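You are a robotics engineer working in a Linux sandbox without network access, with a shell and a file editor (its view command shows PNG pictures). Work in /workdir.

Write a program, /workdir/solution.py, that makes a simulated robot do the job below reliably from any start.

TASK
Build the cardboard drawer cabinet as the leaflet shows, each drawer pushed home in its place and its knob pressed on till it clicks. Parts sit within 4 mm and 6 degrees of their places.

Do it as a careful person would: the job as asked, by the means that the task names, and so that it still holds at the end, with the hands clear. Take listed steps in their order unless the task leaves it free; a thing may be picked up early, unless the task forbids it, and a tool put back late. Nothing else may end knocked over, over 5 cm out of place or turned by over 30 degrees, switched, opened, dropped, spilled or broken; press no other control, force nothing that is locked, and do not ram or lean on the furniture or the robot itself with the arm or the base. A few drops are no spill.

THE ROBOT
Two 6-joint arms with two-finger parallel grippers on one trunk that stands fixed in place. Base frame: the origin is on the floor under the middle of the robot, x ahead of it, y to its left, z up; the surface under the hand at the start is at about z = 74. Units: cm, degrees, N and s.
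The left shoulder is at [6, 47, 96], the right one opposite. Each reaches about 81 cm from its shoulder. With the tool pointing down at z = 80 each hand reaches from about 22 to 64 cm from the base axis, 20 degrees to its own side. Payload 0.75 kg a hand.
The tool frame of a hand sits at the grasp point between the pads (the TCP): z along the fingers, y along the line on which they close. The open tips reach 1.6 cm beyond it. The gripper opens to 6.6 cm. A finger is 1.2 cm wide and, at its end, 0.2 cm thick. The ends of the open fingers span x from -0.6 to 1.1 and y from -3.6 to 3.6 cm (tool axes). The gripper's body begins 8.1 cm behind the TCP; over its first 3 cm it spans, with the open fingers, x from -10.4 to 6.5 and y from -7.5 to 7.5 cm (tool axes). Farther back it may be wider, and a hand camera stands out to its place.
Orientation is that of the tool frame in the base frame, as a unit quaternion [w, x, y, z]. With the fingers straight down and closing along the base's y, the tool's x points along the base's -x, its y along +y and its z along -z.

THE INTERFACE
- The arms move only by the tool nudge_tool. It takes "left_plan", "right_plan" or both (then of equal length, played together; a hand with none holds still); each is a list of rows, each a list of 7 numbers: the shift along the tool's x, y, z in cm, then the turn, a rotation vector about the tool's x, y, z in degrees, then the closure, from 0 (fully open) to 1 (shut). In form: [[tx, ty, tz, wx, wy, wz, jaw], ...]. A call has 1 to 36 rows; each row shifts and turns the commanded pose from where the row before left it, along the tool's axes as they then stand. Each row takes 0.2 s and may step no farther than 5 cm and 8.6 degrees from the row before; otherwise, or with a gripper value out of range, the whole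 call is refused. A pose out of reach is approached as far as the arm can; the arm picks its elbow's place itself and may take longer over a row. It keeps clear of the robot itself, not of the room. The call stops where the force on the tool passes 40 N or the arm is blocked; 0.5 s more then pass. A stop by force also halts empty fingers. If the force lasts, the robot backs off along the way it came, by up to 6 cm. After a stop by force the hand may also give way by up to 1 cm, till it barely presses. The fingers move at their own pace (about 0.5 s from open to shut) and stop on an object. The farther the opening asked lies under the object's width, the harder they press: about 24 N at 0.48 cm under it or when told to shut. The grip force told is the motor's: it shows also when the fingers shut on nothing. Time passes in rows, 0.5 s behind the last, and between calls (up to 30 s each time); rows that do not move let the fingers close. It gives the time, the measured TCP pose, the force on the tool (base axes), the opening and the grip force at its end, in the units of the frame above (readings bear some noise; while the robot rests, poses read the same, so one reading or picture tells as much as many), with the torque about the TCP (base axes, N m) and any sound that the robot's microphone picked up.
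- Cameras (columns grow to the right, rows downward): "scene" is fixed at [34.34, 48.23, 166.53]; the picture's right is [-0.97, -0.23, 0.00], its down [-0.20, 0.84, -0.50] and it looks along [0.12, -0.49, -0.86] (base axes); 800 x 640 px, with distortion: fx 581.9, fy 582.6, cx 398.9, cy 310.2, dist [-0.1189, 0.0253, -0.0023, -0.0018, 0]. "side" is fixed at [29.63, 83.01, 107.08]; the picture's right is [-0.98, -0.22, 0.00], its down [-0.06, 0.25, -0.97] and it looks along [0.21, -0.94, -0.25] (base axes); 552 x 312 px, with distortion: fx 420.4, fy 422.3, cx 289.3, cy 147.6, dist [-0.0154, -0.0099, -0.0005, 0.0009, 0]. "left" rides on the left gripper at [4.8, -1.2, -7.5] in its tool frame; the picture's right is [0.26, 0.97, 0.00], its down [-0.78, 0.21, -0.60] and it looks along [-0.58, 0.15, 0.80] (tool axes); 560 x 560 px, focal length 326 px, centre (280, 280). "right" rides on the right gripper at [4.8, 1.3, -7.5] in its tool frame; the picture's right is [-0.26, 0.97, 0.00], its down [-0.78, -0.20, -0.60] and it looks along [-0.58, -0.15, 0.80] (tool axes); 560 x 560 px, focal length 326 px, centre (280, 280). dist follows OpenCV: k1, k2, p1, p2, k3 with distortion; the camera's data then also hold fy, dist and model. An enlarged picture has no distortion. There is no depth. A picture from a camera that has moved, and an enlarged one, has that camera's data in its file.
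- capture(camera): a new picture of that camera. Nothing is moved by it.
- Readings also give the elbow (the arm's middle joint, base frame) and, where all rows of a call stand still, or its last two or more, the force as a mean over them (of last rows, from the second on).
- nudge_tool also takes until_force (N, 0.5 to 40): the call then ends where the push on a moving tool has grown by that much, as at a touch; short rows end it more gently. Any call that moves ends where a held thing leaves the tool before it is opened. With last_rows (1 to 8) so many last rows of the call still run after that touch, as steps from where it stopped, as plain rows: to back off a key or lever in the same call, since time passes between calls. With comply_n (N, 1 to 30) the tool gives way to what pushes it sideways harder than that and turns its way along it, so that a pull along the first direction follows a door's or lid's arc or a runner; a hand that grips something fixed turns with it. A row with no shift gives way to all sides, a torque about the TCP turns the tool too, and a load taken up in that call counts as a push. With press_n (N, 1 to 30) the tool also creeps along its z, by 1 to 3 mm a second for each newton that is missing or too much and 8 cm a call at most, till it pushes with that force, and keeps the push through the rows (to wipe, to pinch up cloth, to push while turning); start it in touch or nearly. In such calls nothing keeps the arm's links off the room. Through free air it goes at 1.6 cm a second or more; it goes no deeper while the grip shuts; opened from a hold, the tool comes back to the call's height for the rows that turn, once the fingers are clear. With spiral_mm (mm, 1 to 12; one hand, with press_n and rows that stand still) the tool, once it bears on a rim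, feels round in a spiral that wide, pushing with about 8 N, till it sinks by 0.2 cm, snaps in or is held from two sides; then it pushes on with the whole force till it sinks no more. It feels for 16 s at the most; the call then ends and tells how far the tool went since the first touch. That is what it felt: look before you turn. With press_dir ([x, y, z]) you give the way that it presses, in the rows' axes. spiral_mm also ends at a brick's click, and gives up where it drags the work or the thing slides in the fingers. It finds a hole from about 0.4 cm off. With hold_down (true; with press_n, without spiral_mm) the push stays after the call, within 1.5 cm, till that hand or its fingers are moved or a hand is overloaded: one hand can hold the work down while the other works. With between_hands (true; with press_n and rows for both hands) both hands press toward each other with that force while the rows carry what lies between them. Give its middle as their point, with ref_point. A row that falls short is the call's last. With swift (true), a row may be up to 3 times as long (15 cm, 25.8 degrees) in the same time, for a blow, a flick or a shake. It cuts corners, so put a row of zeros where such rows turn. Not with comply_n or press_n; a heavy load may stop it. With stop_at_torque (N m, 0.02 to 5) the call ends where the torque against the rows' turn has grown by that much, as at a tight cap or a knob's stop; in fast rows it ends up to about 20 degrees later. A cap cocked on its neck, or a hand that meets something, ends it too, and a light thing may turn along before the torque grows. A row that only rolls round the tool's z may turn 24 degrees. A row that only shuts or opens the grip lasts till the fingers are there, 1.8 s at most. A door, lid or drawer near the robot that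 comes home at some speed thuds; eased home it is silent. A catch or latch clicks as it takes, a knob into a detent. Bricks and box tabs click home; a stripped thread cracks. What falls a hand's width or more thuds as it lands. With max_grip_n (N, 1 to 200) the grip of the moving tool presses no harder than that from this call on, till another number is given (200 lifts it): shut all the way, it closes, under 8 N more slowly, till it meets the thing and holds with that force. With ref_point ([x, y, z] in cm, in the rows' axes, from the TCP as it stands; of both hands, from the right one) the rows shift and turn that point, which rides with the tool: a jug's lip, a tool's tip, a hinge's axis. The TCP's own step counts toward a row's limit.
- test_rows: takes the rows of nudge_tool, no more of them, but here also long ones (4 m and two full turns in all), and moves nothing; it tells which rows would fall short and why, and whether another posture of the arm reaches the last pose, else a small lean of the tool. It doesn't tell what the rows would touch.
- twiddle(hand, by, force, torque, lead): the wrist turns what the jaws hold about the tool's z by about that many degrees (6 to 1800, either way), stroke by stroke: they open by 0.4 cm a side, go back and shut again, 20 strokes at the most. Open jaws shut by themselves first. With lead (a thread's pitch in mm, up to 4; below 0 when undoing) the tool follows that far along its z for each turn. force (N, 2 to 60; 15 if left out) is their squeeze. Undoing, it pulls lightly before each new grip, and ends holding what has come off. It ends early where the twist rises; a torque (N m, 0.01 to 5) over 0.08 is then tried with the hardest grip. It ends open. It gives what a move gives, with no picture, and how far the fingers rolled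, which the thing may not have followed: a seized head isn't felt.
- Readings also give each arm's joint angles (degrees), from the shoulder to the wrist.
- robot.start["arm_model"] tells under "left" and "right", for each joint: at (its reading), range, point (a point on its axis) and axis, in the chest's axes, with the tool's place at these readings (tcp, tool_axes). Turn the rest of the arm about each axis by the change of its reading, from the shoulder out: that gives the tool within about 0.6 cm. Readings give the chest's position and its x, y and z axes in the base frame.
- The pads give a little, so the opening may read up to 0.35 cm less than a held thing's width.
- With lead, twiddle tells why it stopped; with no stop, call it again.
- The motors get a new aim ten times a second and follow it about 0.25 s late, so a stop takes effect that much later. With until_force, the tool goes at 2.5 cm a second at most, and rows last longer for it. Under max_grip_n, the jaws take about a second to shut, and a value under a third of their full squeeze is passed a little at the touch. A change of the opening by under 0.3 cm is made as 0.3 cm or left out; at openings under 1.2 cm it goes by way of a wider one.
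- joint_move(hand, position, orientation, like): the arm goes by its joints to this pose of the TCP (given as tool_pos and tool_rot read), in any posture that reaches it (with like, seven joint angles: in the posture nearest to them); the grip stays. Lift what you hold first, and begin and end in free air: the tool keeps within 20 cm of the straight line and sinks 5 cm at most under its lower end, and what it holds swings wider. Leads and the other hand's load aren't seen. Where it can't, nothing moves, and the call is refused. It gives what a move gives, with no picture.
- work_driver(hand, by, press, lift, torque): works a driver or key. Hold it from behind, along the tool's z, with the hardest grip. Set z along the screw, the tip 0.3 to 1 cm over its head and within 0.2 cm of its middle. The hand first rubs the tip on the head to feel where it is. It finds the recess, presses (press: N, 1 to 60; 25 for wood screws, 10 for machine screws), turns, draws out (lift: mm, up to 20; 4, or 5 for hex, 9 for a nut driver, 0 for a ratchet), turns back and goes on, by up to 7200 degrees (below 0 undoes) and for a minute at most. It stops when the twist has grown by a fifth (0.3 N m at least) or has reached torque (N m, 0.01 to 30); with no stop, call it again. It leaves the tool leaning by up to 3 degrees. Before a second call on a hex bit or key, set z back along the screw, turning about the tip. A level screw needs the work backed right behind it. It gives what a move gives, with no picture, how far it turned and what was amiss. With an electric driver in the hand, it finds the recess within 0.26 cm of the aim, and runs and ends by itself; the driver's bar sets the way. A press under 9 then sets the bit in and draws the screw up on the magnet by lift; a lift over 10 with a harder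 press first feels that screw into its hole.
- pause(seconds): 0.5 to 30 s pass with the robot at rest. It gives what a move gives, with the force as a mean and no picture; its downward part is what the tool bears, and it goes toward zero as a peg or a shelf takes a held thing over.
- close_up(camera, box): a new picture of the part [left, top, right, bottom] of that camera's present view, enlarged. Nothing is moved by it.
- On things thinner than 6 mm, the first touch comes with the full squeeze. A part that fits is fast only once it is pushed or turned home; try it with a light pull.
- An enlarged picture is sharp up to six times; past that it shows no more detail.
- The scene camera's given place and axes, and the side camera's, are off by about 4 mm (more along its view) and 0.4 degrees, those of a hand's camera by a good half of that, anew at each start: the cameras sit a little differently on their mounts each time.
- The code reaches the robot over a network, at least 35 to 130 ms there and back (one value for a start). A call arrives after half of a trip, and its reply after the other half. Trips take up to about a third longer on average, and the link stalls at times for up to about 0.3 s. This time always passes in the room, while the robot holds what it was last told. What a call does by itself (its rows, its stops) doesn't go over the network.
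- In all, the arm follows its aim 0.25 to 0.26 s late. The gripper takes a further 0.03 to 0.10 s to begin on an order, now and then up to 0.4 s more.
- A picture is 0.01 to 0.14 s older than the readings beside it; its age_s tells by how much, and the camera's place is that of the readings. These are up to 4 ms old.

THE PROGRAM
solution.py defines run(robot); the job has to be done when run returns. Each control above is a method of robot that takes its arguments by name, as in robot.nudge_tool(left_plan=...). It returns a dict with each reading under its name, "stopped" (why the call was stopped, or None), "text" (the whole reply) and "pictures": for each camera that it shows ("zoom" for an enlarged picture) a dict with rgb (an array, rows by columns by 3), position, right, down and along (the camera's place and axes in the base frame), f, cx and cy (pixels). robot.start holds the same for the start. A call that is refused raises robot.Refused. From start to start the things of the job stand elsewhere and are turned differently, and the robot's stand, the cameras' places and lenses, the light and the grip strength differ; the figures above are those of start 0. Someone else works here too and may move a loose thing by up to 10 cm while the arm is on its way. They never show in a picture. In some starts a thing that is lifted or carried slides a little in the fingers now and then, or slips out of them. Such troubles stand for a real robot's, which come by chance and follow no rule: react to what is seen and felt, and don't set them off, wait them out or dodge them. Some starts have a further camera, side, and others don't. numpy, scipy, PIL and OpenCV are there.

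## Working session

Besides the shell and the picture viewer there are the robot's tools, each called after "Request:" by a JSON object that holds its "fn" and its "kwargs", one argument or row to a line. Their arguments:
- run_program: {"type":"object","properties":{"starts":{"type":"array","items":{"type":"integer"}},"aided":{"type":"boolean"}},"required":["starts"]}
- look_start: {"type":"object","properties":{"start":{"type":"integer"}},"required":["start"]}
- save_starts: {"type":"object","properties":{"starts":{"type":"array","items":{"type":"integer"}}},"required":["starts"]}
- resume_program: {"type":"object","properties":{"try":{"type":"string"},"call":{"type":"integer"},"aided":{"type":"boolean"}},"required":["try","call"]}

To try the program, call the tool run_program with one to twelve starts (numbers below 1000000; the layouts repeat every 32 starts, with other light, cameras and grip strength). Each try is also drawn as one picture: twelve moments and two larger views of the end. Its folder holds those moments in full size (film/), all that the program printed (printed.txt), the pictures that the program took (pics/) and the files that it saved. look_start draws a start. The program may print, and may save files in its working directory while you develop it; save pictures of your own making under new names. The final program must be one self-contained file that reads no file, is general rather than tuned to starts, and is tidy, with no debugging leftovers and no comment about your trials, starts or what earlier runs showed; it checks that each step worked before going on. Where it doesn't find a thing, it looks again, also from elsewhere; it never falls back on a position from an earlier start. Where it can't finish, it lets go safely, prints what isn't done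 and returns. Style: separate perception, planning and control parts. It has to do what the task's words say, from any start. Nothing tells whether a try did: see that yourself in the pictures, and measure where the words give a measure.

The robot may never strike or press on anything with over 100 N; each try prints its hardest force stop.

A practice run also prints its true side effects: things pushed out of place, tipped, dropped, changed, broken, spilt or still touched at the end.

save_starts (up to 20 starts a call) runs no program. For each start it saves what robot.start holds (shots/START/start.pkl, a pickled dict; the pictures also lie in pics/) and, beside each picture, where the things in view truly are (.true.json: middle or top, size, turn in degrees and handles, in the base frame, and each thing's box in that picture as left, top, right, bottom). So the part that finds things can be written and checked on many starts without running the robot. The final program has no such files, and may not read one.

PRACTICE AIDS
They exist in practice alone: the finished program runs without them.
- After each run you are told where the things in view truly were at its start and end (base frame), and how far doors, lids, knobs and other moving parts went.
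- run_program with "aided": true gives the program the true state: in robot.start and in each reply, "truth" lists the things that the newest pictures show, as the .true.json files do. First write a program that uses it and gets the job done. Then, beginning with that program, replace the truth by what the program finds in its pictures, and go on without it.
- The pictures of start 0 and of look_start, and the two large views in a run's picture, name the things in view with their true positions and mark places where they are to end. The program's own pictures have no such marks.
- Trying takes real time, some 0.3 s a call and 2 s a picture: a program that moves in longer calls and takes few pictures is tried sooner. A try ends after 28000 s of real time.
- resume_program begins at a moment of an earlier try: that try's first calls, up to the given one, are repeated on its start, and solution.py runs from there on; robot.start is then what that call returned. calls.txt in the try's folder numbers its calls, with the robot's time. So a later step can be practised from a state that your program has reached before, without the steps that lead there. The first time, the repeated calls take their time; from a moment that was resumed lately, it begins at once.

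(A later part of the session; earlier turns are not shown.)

```bash
cd /workdir; cat src/e1_search.py src/e_search.py | cut -c1-220
```

```text
from e_search import *  # dev

# =============================================================================
# Perception, part 4: searching the table for a part in several views at once
# =============================================================================


def sphere_points(count):
    k = np.arange(count) + 0.5
    z, around = 1 - 2 * k / count, k * math.pi * (3 - math.sqrt(5))
    return np.column_stack([np.sqrt(1 - z**2) * np.cos(around), np.sqrt(1 - z**2) * np.sin(around), z])


SIGHT_LINES, SKETCH_POINTS, SKETCH_DISTANCE = sphere_points(160).astype(np.float32), 90, 60.0


@functools.cache
class Sketches:
    """For each sight line, points spread over the faces and over the edges that show of a shape.
    Every third of the face points lies just outside of the outline instead."""

    def __init__(self, shape):
        self.shape, self.rng = shape, np.random.default_rng(0)
        eyes = [frame(shape.middle + SKETCH_DISTANCE * line, -line, np.cross(line, (0.3, 0.5, 0.8))) for line in SIGHT_LINES]
        self.points, self.planes, areas = map(np.array, zip(*map(self.faces, eyes)))
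        self.edges = np.array([self.outline(eye) for eye in eyes], np.float32)
        self.weights = areas / areas.mean()
        self.paints, self.paint_of = np.unique(shape.paints, axis=0, return_inverse=True)

    def spread_over(self, items):
        return self.rng.permutation(items[np.linspace(0, len(items) - 1, SKETCH_POINTS).astype(int)])

    def faces(self, eye):
        corners, rim = apply(inverse(eye), self.shape.vertices), min(0.4 * self.shape.radius, 1.0) / SKETCH_DISTANCE
        low, high = (corners[:, :2] / corners[:, 2:]).min(0) - rim, (corners[:, :2] / corners[:, 2:]).max(0) + rim
        grid = (np.indices((26, 26)).reshape(2, -1).T + self.rng.uniform(size=(26 * 26, 2))) / 26
        rays = np.pad(low + grid * (high - low), ((0, 0), (0, 1)), constant_values=1) @ eye[:3, :3].T
        reach, plane = self.shape.cast(eye[:3, 3], rays)
        hits, misses = np.flatnonzero(np.isfinite(reach)), np.flatnonzero(np.isinf(reach))
        gaps, nearest = cKDTree(rays[hits]).query(rays[misses])
        reach[misses], plane[misses] = reach[hits[nearest]], plane[hits[nearest]]
        chosen = self.spread_over(hits)
        chosen[2::3] = self.rng.choice(misses[gaps < 1.3 * rim], SKETCH_POINTS // 3)
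        return np.float32(eye[:3, 3] + rays[chosen] * reach[chosen, None]), plane[chosen], np.prod(high - low) * len(hits)

    def outline(self, eye):
        ends = self.shape.ends[showing_edges(self.shape, eye[:3, 3])]
        runs = ends[:, 1] - ends[:, 0]
        lengths = np.linalg.norm(np.cross(runs, eye[:3, 2]), axis=1)
        edge = np.sort(self.rng.choice(len(ends), 500, p=lengths / lengths.sum()))
        points = ends[edge, 0] + self.rng.uniform(0.05, 0.95, (500, 1)) * runs[edge]
        chosen = self.spread_over(np.flatnonzero(self.shape.cast(eye[:3, 3], points - eye[:3, 3], 0.02)[0] >= 1))
        return np.concatenate([points[chosen], points[chosen] + 0.1 * unit(runs[edge[chosen]])])


def paint_density(seen, paints, lit):
    """How likely tones are for paints on faces that look up (lit = 1) or aside (lit = 0)."""
    def bell(x, middle, width):
        return np.exp(-0.5 * ((x - middle) / width) ** 2) / (2.5 * width)

    shade, miss, scatter = colour_miss(seen, paints)
    brightness = 0.7 * lit * bell(shade, 0.03, 0.14) + (1 - 0.7 * lit) * bell(shade, 1.0, 0.55)
    return brightness * np.exp(-0.5 * miss**2) / (2 * math.pi * scatter**2)


def edge_maps(tones):
    """For eight directions, how much more of an edge runs that way near each pixel than is usual around there."""
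    dx, dy = (cv2.Sobel(tones, cv2.CV_32F, *order, scale=1 / 8) for order in ((1, 0), (0, 1)))
    across = [np.linalg.norm(math.cos(a) * dy - math.sin(a) * dx, axis=2) for a in np.arange(8) * math.pi / 8]
    clean = [np.maximum(across[k] - 1.3 * across[(k + 4) % 8], 0) ** 2 for k in range(8)]
    near = [cv2.GaussianBlur(cv2.dilate(c / (c + 0.035**2), np.ones((3, 3))), (0, 0), 1.0) for c in clean]
    return np.array([m - 0.6 * cv2.GaussianBlur(m, (0, 0), 8) - 0.15 for m in near])


class Evidence:
    """A view at half size that tells how much better a shape would explain its pixels than what is known so far."""

    def __init__(self, view, bodies):
        self.view, self.tones, self.ratios = view, view.level(1), {}
        self.edges, self.bare = edge_maps(self.tones), is_teal(self.tones)
        cells = np.clip((self.tones - np.float32([2.5, -1.6, -1.6])) / 0.08, 0, 39).astype(int)
        counts = np.zeros((40, 40, 40))
        np.add.at(counts, tuple(cells.reshape(-1, 3).T), 1 / (cells[..., 0].size * 0.08**3))
        self.background = ndimage.gaussian_filter(counts, (1.5, 0.6, 0.6))[tuple(np.moveaxis(cells, -1, 0))] + 0.3
        self.depth = np.full(self.tones.shape[:2], 1e4, np.float32)
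        self.explain(view.arms + bodies)

    def explain(self, bodies):
        """Takes in things (base frame) that are known to be there."""
        back, (rows, columns) = inverse(self.view.pose), self.depth.shape
        pixels = np.moveaxis(np.indices(self.depth[::2, ::2].shape)[::-1], 0, -1) * 4.0
        paints, normals, depth = (a.repeat(2, 0).repeat(2, 1)[:rows, :columns] for a in render(self.view, pixels, [(shape, back @ T) for shape, T in bodies]))
        front = depth < self.depth
        self.background[front] += np.nan_to_num(paint_density(self.tones[front], paints[front], normals[front][:, 2] > 0.7))
        self.edges[:, ndimage.binary_dilation(front, iterations=2)] *= 0.4
        self.depth, self.ratios = np.minimum(self.depth, depth), {}

    def ratio(self, paint, lit):
        if (paint, lit) not in self.ratios:
            odds = paint_density(self.tones, np.float32(paint), lit) / self.background
            self.ratios[paint, lit] = np.log(np.where(self.bare, 0.1, 0.6) + 0.8 * np.minimum(odds, 50)).astype(np.float32)
        return self.ratios[paint, lit]

    def cells(self, points, poses):
        """Row, column and visibility of each pose's points, and their pixels."""
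        points = points @ poses[:, :3, :3].transpose(0, 2, 1) + poses[:, None, :3, 3]
        pixels = self.view.project(points)
        u, v = np.moveaxis((pixels.clip(0, self.view.size - 2) / 2 + 0.5).astype(int), -1, 0)
        return v, u, self.view.inside(pixels) & (points[..., 2] > 2) & (points[..., 2] < self.depth[v, u] + 0.5), pixels

    def score(self, shape, poses, count):
        """The evidence for each pose of the shape from so many of its face points (with all of them, from its edges too), and the share that shows."""
        sketches, seen = Sketches(shape), (inverse(self.view.pose) @ poses).astype(np.float32)
        line = np.argmax((inverse(seen)[:, :3, 3] - np.float32(shape.middle)) @ SIGHT_LINES.T, axis=1)
        planes = sketches.planes[line, :count]
        maps = np.array([[self.ratio(tuple(paint), lit) for lit in (0, 1)] for paint in sketches.paints])
        lit = np.take_along_axis(poses[:, 2, :3] @ shape.planes[:, :3].T > 0.7, planes, axis=1)
        v, u, shows, _ = self.cells(sketches.points[line, :count], seen)
        ratios = maps[sketches.paint_of[planes], lit.astype(int), v, u] * shows
        ratios[:, 2::3] = -1.5 * np.maximum(ratios[:, 2::3], 0)
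        score = 1.5 * ratios.mean(1)
        if count == SKETCH_POINTS:
            v, u, shows, pixels = self.cells(sketches.edges[line], seen)
            runs = pixels[:, count:] - pixels[:, :count]
            way = np.rint(np.arctan2(runs[..., 1], runs[..., 0]) * 8 / math.pi).astype(int) % 8
            score += 6 * (self.edges[way, v[:, :count], u[:, :count]] * shows[:, :count]).mean(1)
        return score * np.sqrt(sketches.weights[line]), shows.mean(1)


@dataclass
class Find:
    """A thing as several views agree on it; margin is by how much it beats its look-alikes."""

    model: Model
    pose: np.ndarray
    covariance: np.ndarray
    merit: float = -math.inf
    good: bool = False
    margin: float = math.inf


def has_room(model, T, bodies):
    """Whether the model lies above the table and clear of the bodies."""
    points, middle = apply(T, model.points), apply(T, model.shape.middle)
    if points[:, 2].min() < TABLE_TOP - 1.5:
        return False
    for shape, other in bodies:
        if np.linalg.norm(apply(other, shape.middle) - middle) < shape.radius + model.shape.radius:
            local = apply(inverse(other), (points + middle) / 2)
            if np.mean(np.all((local > shape.low - 0.3) & (local < shape.high + 0.3), axis=1)) > 0.35:
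                return False
    return True


class Search:
    def __init__(self, views, bodies):
        self.views, self.bodies = views, list(bodies)
        self.evidence = [Evidence(view, self.bodies) for view in views]

    def explain(self, shape, T):
        self.bodies.append((shape, T))
        for evidence in self.evidence:
            evidence.explain([(shape, T)])

    def score(self, shape, poses, count=SKETCH_POINTS):
        batches = [np.sum([evidence.score(shape, poses[i : i + 4000], count) for evidence in self.evidence], axis=0) for i in range(0, len(poses), 4000)]
        score, shown = np.concatenate(batches, axis=1)
        return score / np.maximum(shown, 1) ** 0.7 - 3 * np.maximum(0.4 - shown, 0)

    def may_hold(self, points):
        """Which points show in some view, and in none with the bare table behind them."""
        cells = [(evidence, *evidence.cells(points, inverse(evidence.view.pose)[None])[:3]) for evidence in self.evidence]
        return np.any([shows for *_, shows in cells], axis=0)[0] & ~np.any([shows & evidence.bare[v, u] for evidence, v, u, shows in cells], axis=0)[0]

    def guesses(self, shape, rest, low, high, count):
        """Distinct poses of the shape, resting that way between the corners low and high, that look likely."""
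        rng = np.random.default_rng(0)
        pitch = float(np.clip(shape.radius / 4, 0.5, 2.0))
        spots = np.mgrid[low[0] : high[0] : pitch, low[1] : high[1] : pitch].reshape(2, -1).T
        yaws = np.arange(0, 360, 90 if shape.radius < 2 else 20 if shape.radius < 8 else 10)

        def poses(states):
            T = np.repeat(np.eye(4)[None], len(states), axis=0)
            T[:, :3, :3], T[:, :3, 3] = about(2, states[:, 3] * DEG), states[:, :3]
            return T @ rest

        def ranked(states, points):
            return states[np.argsort(-self.score(shape, poses(states), points))]

        def distinct(states, count):
            chosen = []
            while len(chosen) < count and len(states):
                chosen.append(states[0])
                gaps = states - states[0]
                turned = np.abs((gaps[:, 3] + 180) % 360 - 180) * DEG * 0.4 * max(shape.radius - 1.6, 0)
                states = states[np.hypot(gaps[:, 0], gaps[:, 1]) + turned > 2 * pitch]
            return np.array(chosen)

        spots = np.pad(spots, ((0, 0), (0, 1)), constant_values=(TABLE_TOP + TRAY_TOP) / 2)
        spots = spots[self.may_hold(spots + apply(rest, shape.middle))]
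        if len(spots) == 0:
            return np.zeros((0, 4, 4))
        states = np.column_stack([np.repeat(spots, len(yaws), axis=0), np.tile(yaws, len(spots))])
        states = ranked(ranked(states, 24)[:3000], 75)
        for scale, seeds in ((1.0, 40), (0.5, 20), (0.25, 2 * count)):
            states = distinct(states, max(seeds, count))
            tries = states[:, None] + scale * rng.normal(size=(len(states), 80, 4)) * [0.5 * pitch, 0.5 * pitch, 0.2, 8] * (np.arange(80) > 0)[:, None]
            tries[..., 2] = tries[..., 2].clip(TABLE_TOP, TRAY_TOP)
            states = ranked(tries.reshape(-1, 4), SKETCH_POINTS)
        return poses(distinct(states, count))

    def verify(self, model, T):
        """Fits the model in view after view, the closest first."""
        def closeness(view):
            seen = apply(inverse(view.pose) @ T, shape.vertices)
            return np.mean(view.inside(view.project(seen)) & (seen[:, 2] > 2)) * view.f / max(seen[:, 2].mean(), 1)

        shape, fits, colours = model.shape, [], []
        covariance = resting_doubt(model, T, 0.6, 6, 0.25, min(40 / shape.radius, 6))
        for view in sorted((view for view in self.views if closeness(view) > 1), key=closeness, reverse=True)[:4]:
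            back = inverse(view.pose)
            blockers = in_the_way(shape, back @ T, [(other, back @ at) for other, at in self.bodies + view.arms])
            noise = carried(spread(0.3, 0.7), pose(-shape.middle))
            fit = fit_shape(view, shape, back @ T, covariance + noise, blockers)
            if fit.count >= FEWEST_POINTS:
                fits.append(fit)
                colours.append(colour_agreement(view, shape, fit.pose, blockers))
                if fit.support > GOOD_SUPPORT:
                    information, pull = fit.evidence(back @ T, noise)
                    covariance = np.linalg.inv(np.linalg.inv(covariance) + information)
                    T = moved(T, covariance @ pull)
                elif len(fits) == 1 and fit.support < GOOD_SUPPORT - 0.08:
                    break
        if not fits:
            return Find(model, T, covariance)
        support, colour = np.average([[fit.support for fit in fits], colours], axis=1, weights=[fit.count for fit in fits])
        merit = sum(fit.merit for fit in fits) + 0.5 * shape.radius * self.score(shape, T[None])[0]
        return Find(model, T, covariance, merit, support > 0.4 and colour > GOOD_COLOUR and merit > 5.5 and has_room(model, T, self.bodies))

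    def find(self, model, low, high):
        """The best find between the corners, or None."""
        guesses = np.concatenate([self.guesses(model.shape, rest, low, high, 5) for rest in model.rests])
        if len(guesses) == 0:
            return None
        finds = [self.verify(model, T) for T in guesses[np.argsort(-self.score(model.shape, guesses))[:10]]]
        best = max((find for find in finds if find.good), key=lambda find: find.merit, default=None)
        if best is None or not model.lookalikes:
            return best
        rivals = sorted([best, *(self.verify(model, best.pose @ move) for move in model.lookalikes)], key=lambda find: -find.merit)
        return replace(rivals[0], margin=rivals[0].merit - rivals[1].merit)

    def find_all(self, models, low, high):
        """Yields as many of the models as can be found, the clearest first; each one found helps to find the rest."""
        models = list(models)
        while finds := [find for model in dict.fromkeys(models) if (find := self.find(model, low, high))]:
            finds.sort(key=lambda find: -find.merit / find.model.shape.radius)
            for find in finds:
                if find is finds[0] or (find.merit > 5 * find.model.shape.radius and has_room(find.model, find.pose, self.bodies)):
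                    models.remove(find.model)
                    self.explain(find.model.shape, find.pose)
                    yield find
from d_belief import *  # dev

# =============================================================================
# Perception, part 3: the bare table
# =============================================================================


def is_teal(tones):
    return (tones[..., 1] < -0.13) & (tones[..., 1] > -0.58) & (np.abs(tones[..., 2]) < 0.2)


class Table:
    """A map of where the table's top is known to be bare."""

    CELL, CORNER, SIZE = 0.5, np.array([10.0, -80.0]), (140, 300)

    def __init__(self):
        self.cells = np.moveaxis(np.indices(self.SIZE), 0, -1) * self.CELL + self.CORNER
        self.bare = np.zeros(self.SIZE, bool)
        self.right = -60.0

    def take(self, views):
        """Marks what the views show of the table's own colour."""
        for view in views:
            points = apply(inverse(view.pose), np.pad(self.cells, ((0, 0), (0, 0), (0, 1)), constant_values=TABLE_TOP))
            pixels = view.project(points).astype(np.float32)
            seen = is_teal(cv2.remap(view.level(0), pixels, None, cv2.INTER_LINEAR)) & view.inside(pixels) & (points[..., 2] > 5)
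            self.bare |= ndimage.binary_opening(seen, iterations=2)
        self.right = min(self.right, self.cells[0, self.bare.sum(0) > 20, 1].min(initial=0))

    def clip(self, area):
        """The part of an area that lies over the table, as far as that has been seen."""
        xs, ys = self.cells[self.bare.sum(1) > 20, 0, 0], self.cells[0, self.bare.sum(0) > 8, 1]
        return np.clip(area, (xs[0] - 1, ys[0] - 1), (xs[-1] + 1, ys[-1] + 1)) if len(xs) and len(ys) else area

    def uncover(self, shape, T):
        """Takes the table to be bare under a part that rests on it, and in the shade along its sides."""
        under = self.footprint(shape, T)
        self.bare |= ndimage.binary_dilation(under, iterations=5) & ndimage.binary_closing(self.bare | under, iterations=4)

    def index(self, points):
        return tuple(np.clip(np.rint((points[..., :2] - self.CORNER) / self.CELL).astype(int), 0, np.array(self.SIZE) - 1).T)

    def is_bare(self, points):
        return self.bare[self.index(points)]

    def footprint(self, shape, T):
        mask = np.zeros(self.SIZE, np.uint8)
        cv2.fillConvexPoly(mask, cv2.convexHull(np.column_stack(self.index(apply(T, shape.vertices))[::-1]).astype(np.int32)), 1)
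        return mask > 0

    def room_at(self, obstacles):
        """For each cell how far it is from anything but bare table."""
        free = self.bare.copy()
        for shape, T in obstacles:
            free &= ~self.footprint(shape, T)
        return ndimage.distance_transform_edt(free) * self.CELL

    def free_spots(self, room, radius):
        """A few spots within reach that are well apart, the roomiest first."""
        good = (room > radius) & (self.cells[..., 0] < 62) & (np.abs(self.cells[..., 1]) < 55)
        spots = []
        for spot in self.cells[good][np.argsort(-room[good], kind="stable")]:
            if all(np.linalg.norm(spot - other) > 6 for other in spots):
                spots.append(spot)
        return spots[:14]


GOOD_SUPPORT, GOOD_COLOUR, FEWEST_POINTS = 0.3, 0.3, 20


def colour_miss(seen, paints):
    """How deep in shade a paint would be to look as bright as the seen tone, and by how many spreads its hue then differs."""
    shade = np.log(paints.mean(-1) / np.maximum(np.exp(seen[..., 0]) - 12, 4))
    wanted = shaded(paints, shade)[..., 1:]
    scatter = 0.05 + 0.04 * shade.clip(0, 1) + 0.07 * np.linalg.norm(wanted, axis=-1)
    return shade, np.linalg.norm(seen[..., 1:] - wanted, axis=-1) / scatter, scatter


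def likeness(seen, paints):
    """From 0 to 1, how well tones agree with paints in any light or shade. Deep shade between brown parts makes any of them browner."""
    shade, miss, _ = colour_miss(seen, paints)
    browned = (shade > 1.2) & (paints[..., 0] > 1.2 * paints[..., 2]) & (seen[..., 1:] > tone(paints)[..., 1:]).all(-1)
    bell = np.exp(-0.5 * ((miss / 1.8) ** 2 + (np.minimum(shade + 0.45, 0) / 0.25) ** 2 + (np.maximum(shade - 1.9, 0) / 0.4) ** 2))
    return np.maximum(bell, 0.6 * browned)


def in_the_way(shape, T, bodies):
    """Those of the bodies (camera axes) that may show in front of, behind or beside the shape."""
    def cone(shape, T):
        middle = apply(T, shape.middle)
        return unit(middle), math.asin(shape.radius / np.linalg.norm(middle)) if shape.radius < np.linalg.norm(middle) else math.pi

    axis, width = cone(shape, T)
    cones = [cone(*body) for body in bodies]
    return [body for body, (other, angle) in zip(bodies, cones) if math.acos(np.clip(axis @ other, -1, 1)) < width + angle + 0.03]


def colour_agreement(view, shape, T, blockers):
    """How well the picture has the shape's paints where the shape would show; the worst paint counts."""
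    corners = view.project(apply(T, shape.vertices))
    low, high = corners.min(0).clip(0, view.size - 1), corners.max(0).clip(0, view.size - 1)
    pixels = np.stack(np.meshgrid(*np.linspace(low, high, 32).T), axis=-1).reshape(-1, 2)
    rays, back = view.rays(pixels), inverse(T)
    reach, plane = shape.cast(back[:3, 3], rays @ back[:3, :3].T)
    shows = np.flatnonzero(np.isfinite(reach) & shape.plain[plane])
    shows = shows[~hidden(rays[shows] * reach[shows, None], blockers)]
    if len(shows) < 8:
        return 0.5
    paints = shape.paints[plane[shows]]
    agreement = likeness(view.level(0)[tuple(pixels[shows].astype(int).T[::-1])], paints)
    _, group, sizes = np.unique(paints[:, 1], return_inverse=True, return_counts=True)
    return float(1 - ((sizes - np.bincount(group, agreement)) / np.maximum(sizes, 25)).max())
```

```bash
cd /workdir; sed -n 1,184p src/h_control.py | cut -c1-200
```

```text
from g2_site import *  # dev

# =============================================================================
# Control, part 1: driving one arm along joint paths
# =============================================================================

ROW_SHIFT, ROW_TURN, ROW_JOINT = 4.4, 7.6 * DEG, 11 * DEG
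ROW_UNITS = np.array([1, 1, 1, DEG, DEG, DEG])
STIFFNESS = np.array([70, 265, 200, 30, 110, 10]) * 100  # of the joints, in N cm a radian
MOST_LEAD, LEAST_BEND = 6 * DEG, 2.5 * DEG
LEAST_STRETCH = 24.0  # with the wrist nearer to the waist's axis, the joints' lag says little of their friction


def read_pose(reply, side):
    w, x, y, z = reply[side + "_tool_rot"]
    return pose(reply[side + "_tool_pos"], Rotation.from_quat([x, y, z, w]).as_matrix())


def gauge(point=FINGERTIP, span=6.0, along=(0, 0, 0)):
    """Weighs a step of the tool by how far it moves a point and what lies within the span round it; a shift along a direction counts less."""
    weights = np.diag([1, 1, 1, span, span, span])
    weights[:3, :3] -= 0.65 * np.outer(along, along)
    return weights @ step_map(shift(*point))


class Friction:
    """Learns for each joint how far its command has to lead it: a bias, plus a gap in the direction of travel."""

    def __init__(self):
        self.state = np.array([[0, -0.3, 0.1, 0, -0.2, 0], [0.1, 0.7, 0.4, 0.2, 0.25, 0.35]]).T * DEG
        self.doubt = np.array([np.diag([0.3, 0.12]) ** 2 * DEG**2] * 6)

    def lead(self, sense):
        return self.state[:, 0] + sense * self.state[:, 1]

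    def travel(self, angle):
        self.doubt[:, 0, 0] += min(0.012 * angle, 0.4 * DEG) ** 2 + (0.02 * DEG) ** 2
        self.doubt[:, 1, 1] += min(0.002 * angle, 0.05 * DEG) ** 2

    def upset(self):
        """Allows for a change of load."""
        self.doubt[:, 0, 0] += (0.4 * DEG) ** 2

    def learn(self, joint, sense, lead):
        h = np.array([1, sense])
        gain = self.doubt[joint] @ h / (h @ self.doubt[joint] @ h + (0.03 * DEG) ** 2)
        self.state[joint] += gain * (lead - h @ self.state[joint])
        self.state[joint] = np.clip(self.state[joint], (-2.2 * DEG, 0.02 * DEG), (2.2 * DEG, 1.1 * DEG))
        self.doubt[joint] -= np.outer(gain, h @ self.doubt[joint])


class Link:
    """Passes calls on to the robot, keeps the arms' readings up to date, and counts the snaps that the microphone picks up."""

    def __init__(self, robot):
        self.robot, self.snaps, self.read_at = robot, 0, time.process_time()
        self.arms = {side: Arm(self, side) for side in ("left", "right")}

    def call(self, control, **arguments):
        reply = getattr(self.robot, control)(**arguments)
        self.snaps += any("heard" in line and ("snap" in line or "click" in line) for line in reply.get("text", "").splitlines())
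        if "left_tool_pos" in reply:
            self.read_at = time.process_time()
            for arm in self.arms.values():
                arm.take(reply)
        return reply

    def refresh(self):
        """Takes new readings if the last are some seconds old, for the arms creep at rest."""
        if abs(time.process_time() - self.read_at) > 1.5:
            self.call("pause", seconds=0.5)


class Arm:
    """One arm. Joint angles here are those that the motors read."""

    def __init__(self, link, side):
        self.link, self.side = link, side
        self.kinematics = Kinematics(side, link.robot.start)
        self.friction = Friction()
        self.closure, self.stopped, self.fell_short, self.adrift = 0.0, None, False, False
        self.take(link.robot.start)
        self.aim, self.sense = self.read, np.zeros(6)

    def take(self, reply):
        self.read, self.posture = read_pose(reply, self.side), reply[self.side + "_joint angles"]
        self.q = self.kinematics.refine(self.kinematics.from_reading(self.posture), self.read, reply[self.side + "_elbow"])
        self.opening = reply[self.side + "_opening"]

    def order(self, control, **arguments):
        reply = self.link.call(control, **arguments)
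        self.stopped, self.fell_short = reply.get("stopped"), "out of reach" in reply.get("text", "")

    def send(self, poses, **options):
        """Commands the poses, each in as few rows as it takes. After a stop or a row out of reach, the robot has changed its aim."""
        rows = []
        for T in poses:
            distance, angle = gap_between(self.aim, T)
            way = [blend(self.aim, T, share) for share in np.linspace(0, 1, 2 + int(max(distance / 4.9, angle / 8.4)))]
            rows += [[*map(float, step_between(A, B) / ROW_UNITS), float(self.closure)] for A, B in itertools.pairwise(way)]
            self.aim = T
        for first in range(0, len(rows), 36):
            self.order("nudge_tool", **{self.side + "_plan": rows[first : first + 36]}, **options)
            if self.stopped or self.fell_short:
                self.aim = self.read if self.stopped else self.kinematics.tool(self.q + self.friction.lead(self.sense))
                self.adrift = not self.stopped
                break

    def realign(self):
        """Tells the robot outright where to aim, since rows only say how that changes."""
        x, y, z, w = Rotation.from_matrix(self.aim[:3, :3]).as_quat().tolist()
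        with contextlib.suppress(self.link.robot.Refused):
            self.order("joint_move", hand=self.side, position=self.aim[:3, 3].tolist(), orientation=[w, x, y, z], like=list(self.posture))
            self.adrift = False

    def timed(self, path, pace):
        """Points on a joint path, one a row, that start and end gently; pace is the share of the top speed."""
        fine = [path[:1]] + [np.linspace(a, b, 2 + int(np.abs(b - a).max() / DEG))[1:] for a, b in zip(path, path[1:])]
        fine = np.concatenate(fine)
        poses = self.kinematics.tool(fine)
        steps = step_between(poses[:-1], poses[1:])
        effort = np.max([np.linalg.norm(steps[:, :3], axis=1) / ROW_SHIFT, np.linalg.norm(steps[:, 3:], axis=1) / ROW_TURN, np.abs(np.diff(fine, axis=0)).max(1) / ROW_JOINT], axis=0)
        clock = np.concatenate([[0], np.cumsum(effort / pace + 1e-9)])
        speeds = np.ones(1)
        while speeds.sum() < clock[-1]:
            rows = np.arange(len(speeds) + 1)
            speeds = np.minimum(1, 0.4 * (1 + np.minimum(rows, rows[::-1])))
        marks = np.cumsum(speeds) / speeds.sum() * clock[-1]
        return np.column_stack([np.interp(marks, clock, joint) for joint in fine.T])

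    def follow(self, path, pace=1.0, free=True, **options):
        """Goes through the joint angles of the path. No row has a straight wrist, for that leaves its rolls open.
        In free air the arm's lag teaches the friction model."""
        before = self.q
        points = self.timed(np.array([before, *path]), 0.9 * pace)
        self.friction.travel(np.abs(points[-1] - before).sum())
        commands, last = [], before
        for q in points:
            self.sense = np.clip(self.sense + (q - last) / (0.015 * DEG), -1, 1)
            commands.append(q + self.friction.lead(self.sense))
            last = q
        commands = np.array(commands)
        straight = np.flatnonzero(np.abs(commands[:-1, 4]) < LEAST_BEND)
        commands[straight, 4] = np.copysign(LEAST_BEND, commands[straight, 4])
        self.send(self.kinematics.tool([*commands, commands[-1]]), **options)
        leads = commands[-1] - self.q
        if free and not (self.stopped or self.fell_short) and np.abs(leads).max() < MOST_LEAD and self.kinematics.stretch(self.q) > LEAST_STRETCH:
            for joint in np.flatnonzero(np.abs(self.sense) == 1):
                stuck = abs(self.q[joint] - before[joint]) < 0.25 * abs(last[joint] - before[joint])
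                self.friction.learn(joint, self.sense[joint], leads[joint] + stuck * self.sense[joint] * 0.08 * DEG)

    def settle(self, q, within, weights, tries=6):
        """Corrects the joints until the weighted miss is small enough; the longer that takes, the more is let pass."""
        for attempt in range(tries + 1):
            slopes = weights @ self.kinematics.jacobian(q)
            miss = np.linalg.norm(slopes @ (q - self.q))
            if miss < within * (1 + 0.3 * attempt) or attempt == tries:
                break
            matters = np.linalg.norm(slopes, axis=0) * np.abs(q - self.q) > 0.35 * miss
            self.follow([np.where(matters, q, self.q)])
            if self.stopped or self.fell_short:
                break
        return miss

    def torques_for(self, force, q, point):
        """The joints' torques for a force at a point of the tool. The waist is weak, so the force across the arm is kept within its means."""
        T = self.kinematics.tool(q)
        levers = (T[:3, :3] @ (step_map(shift(*point)) @ self.kinematics.jacobian(q))[:3]).T
        across = unit(levers[0])
        for share in np.linspace(0, 1, 21):
            torques = levers @ (force - share * (force @ across) * across)
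            if np.abs(torques / STIFFNESS).max() < MOST_LEAD:
                break
        return torques

    def bear(self, q, torques):
        """Commands the joints so far beyond q that they exert these torques if the arm is held there."""
        self.sense = np.clip(torques / 5, -1, 1)
        goal = self.kinematics.tool(q + self.friction.lead(self.sense) + torques / STIFFNESS)
        self.send([blend(self.aim, goal, share) for share in (1 / 3, 2 / 3, 1, 1)])

    def grip(self, opening, **options):
        self.closure = float(np.clip(1 - opening / FULL_OPENING, 0, 1))
        self.send([self.aim], **options)
```

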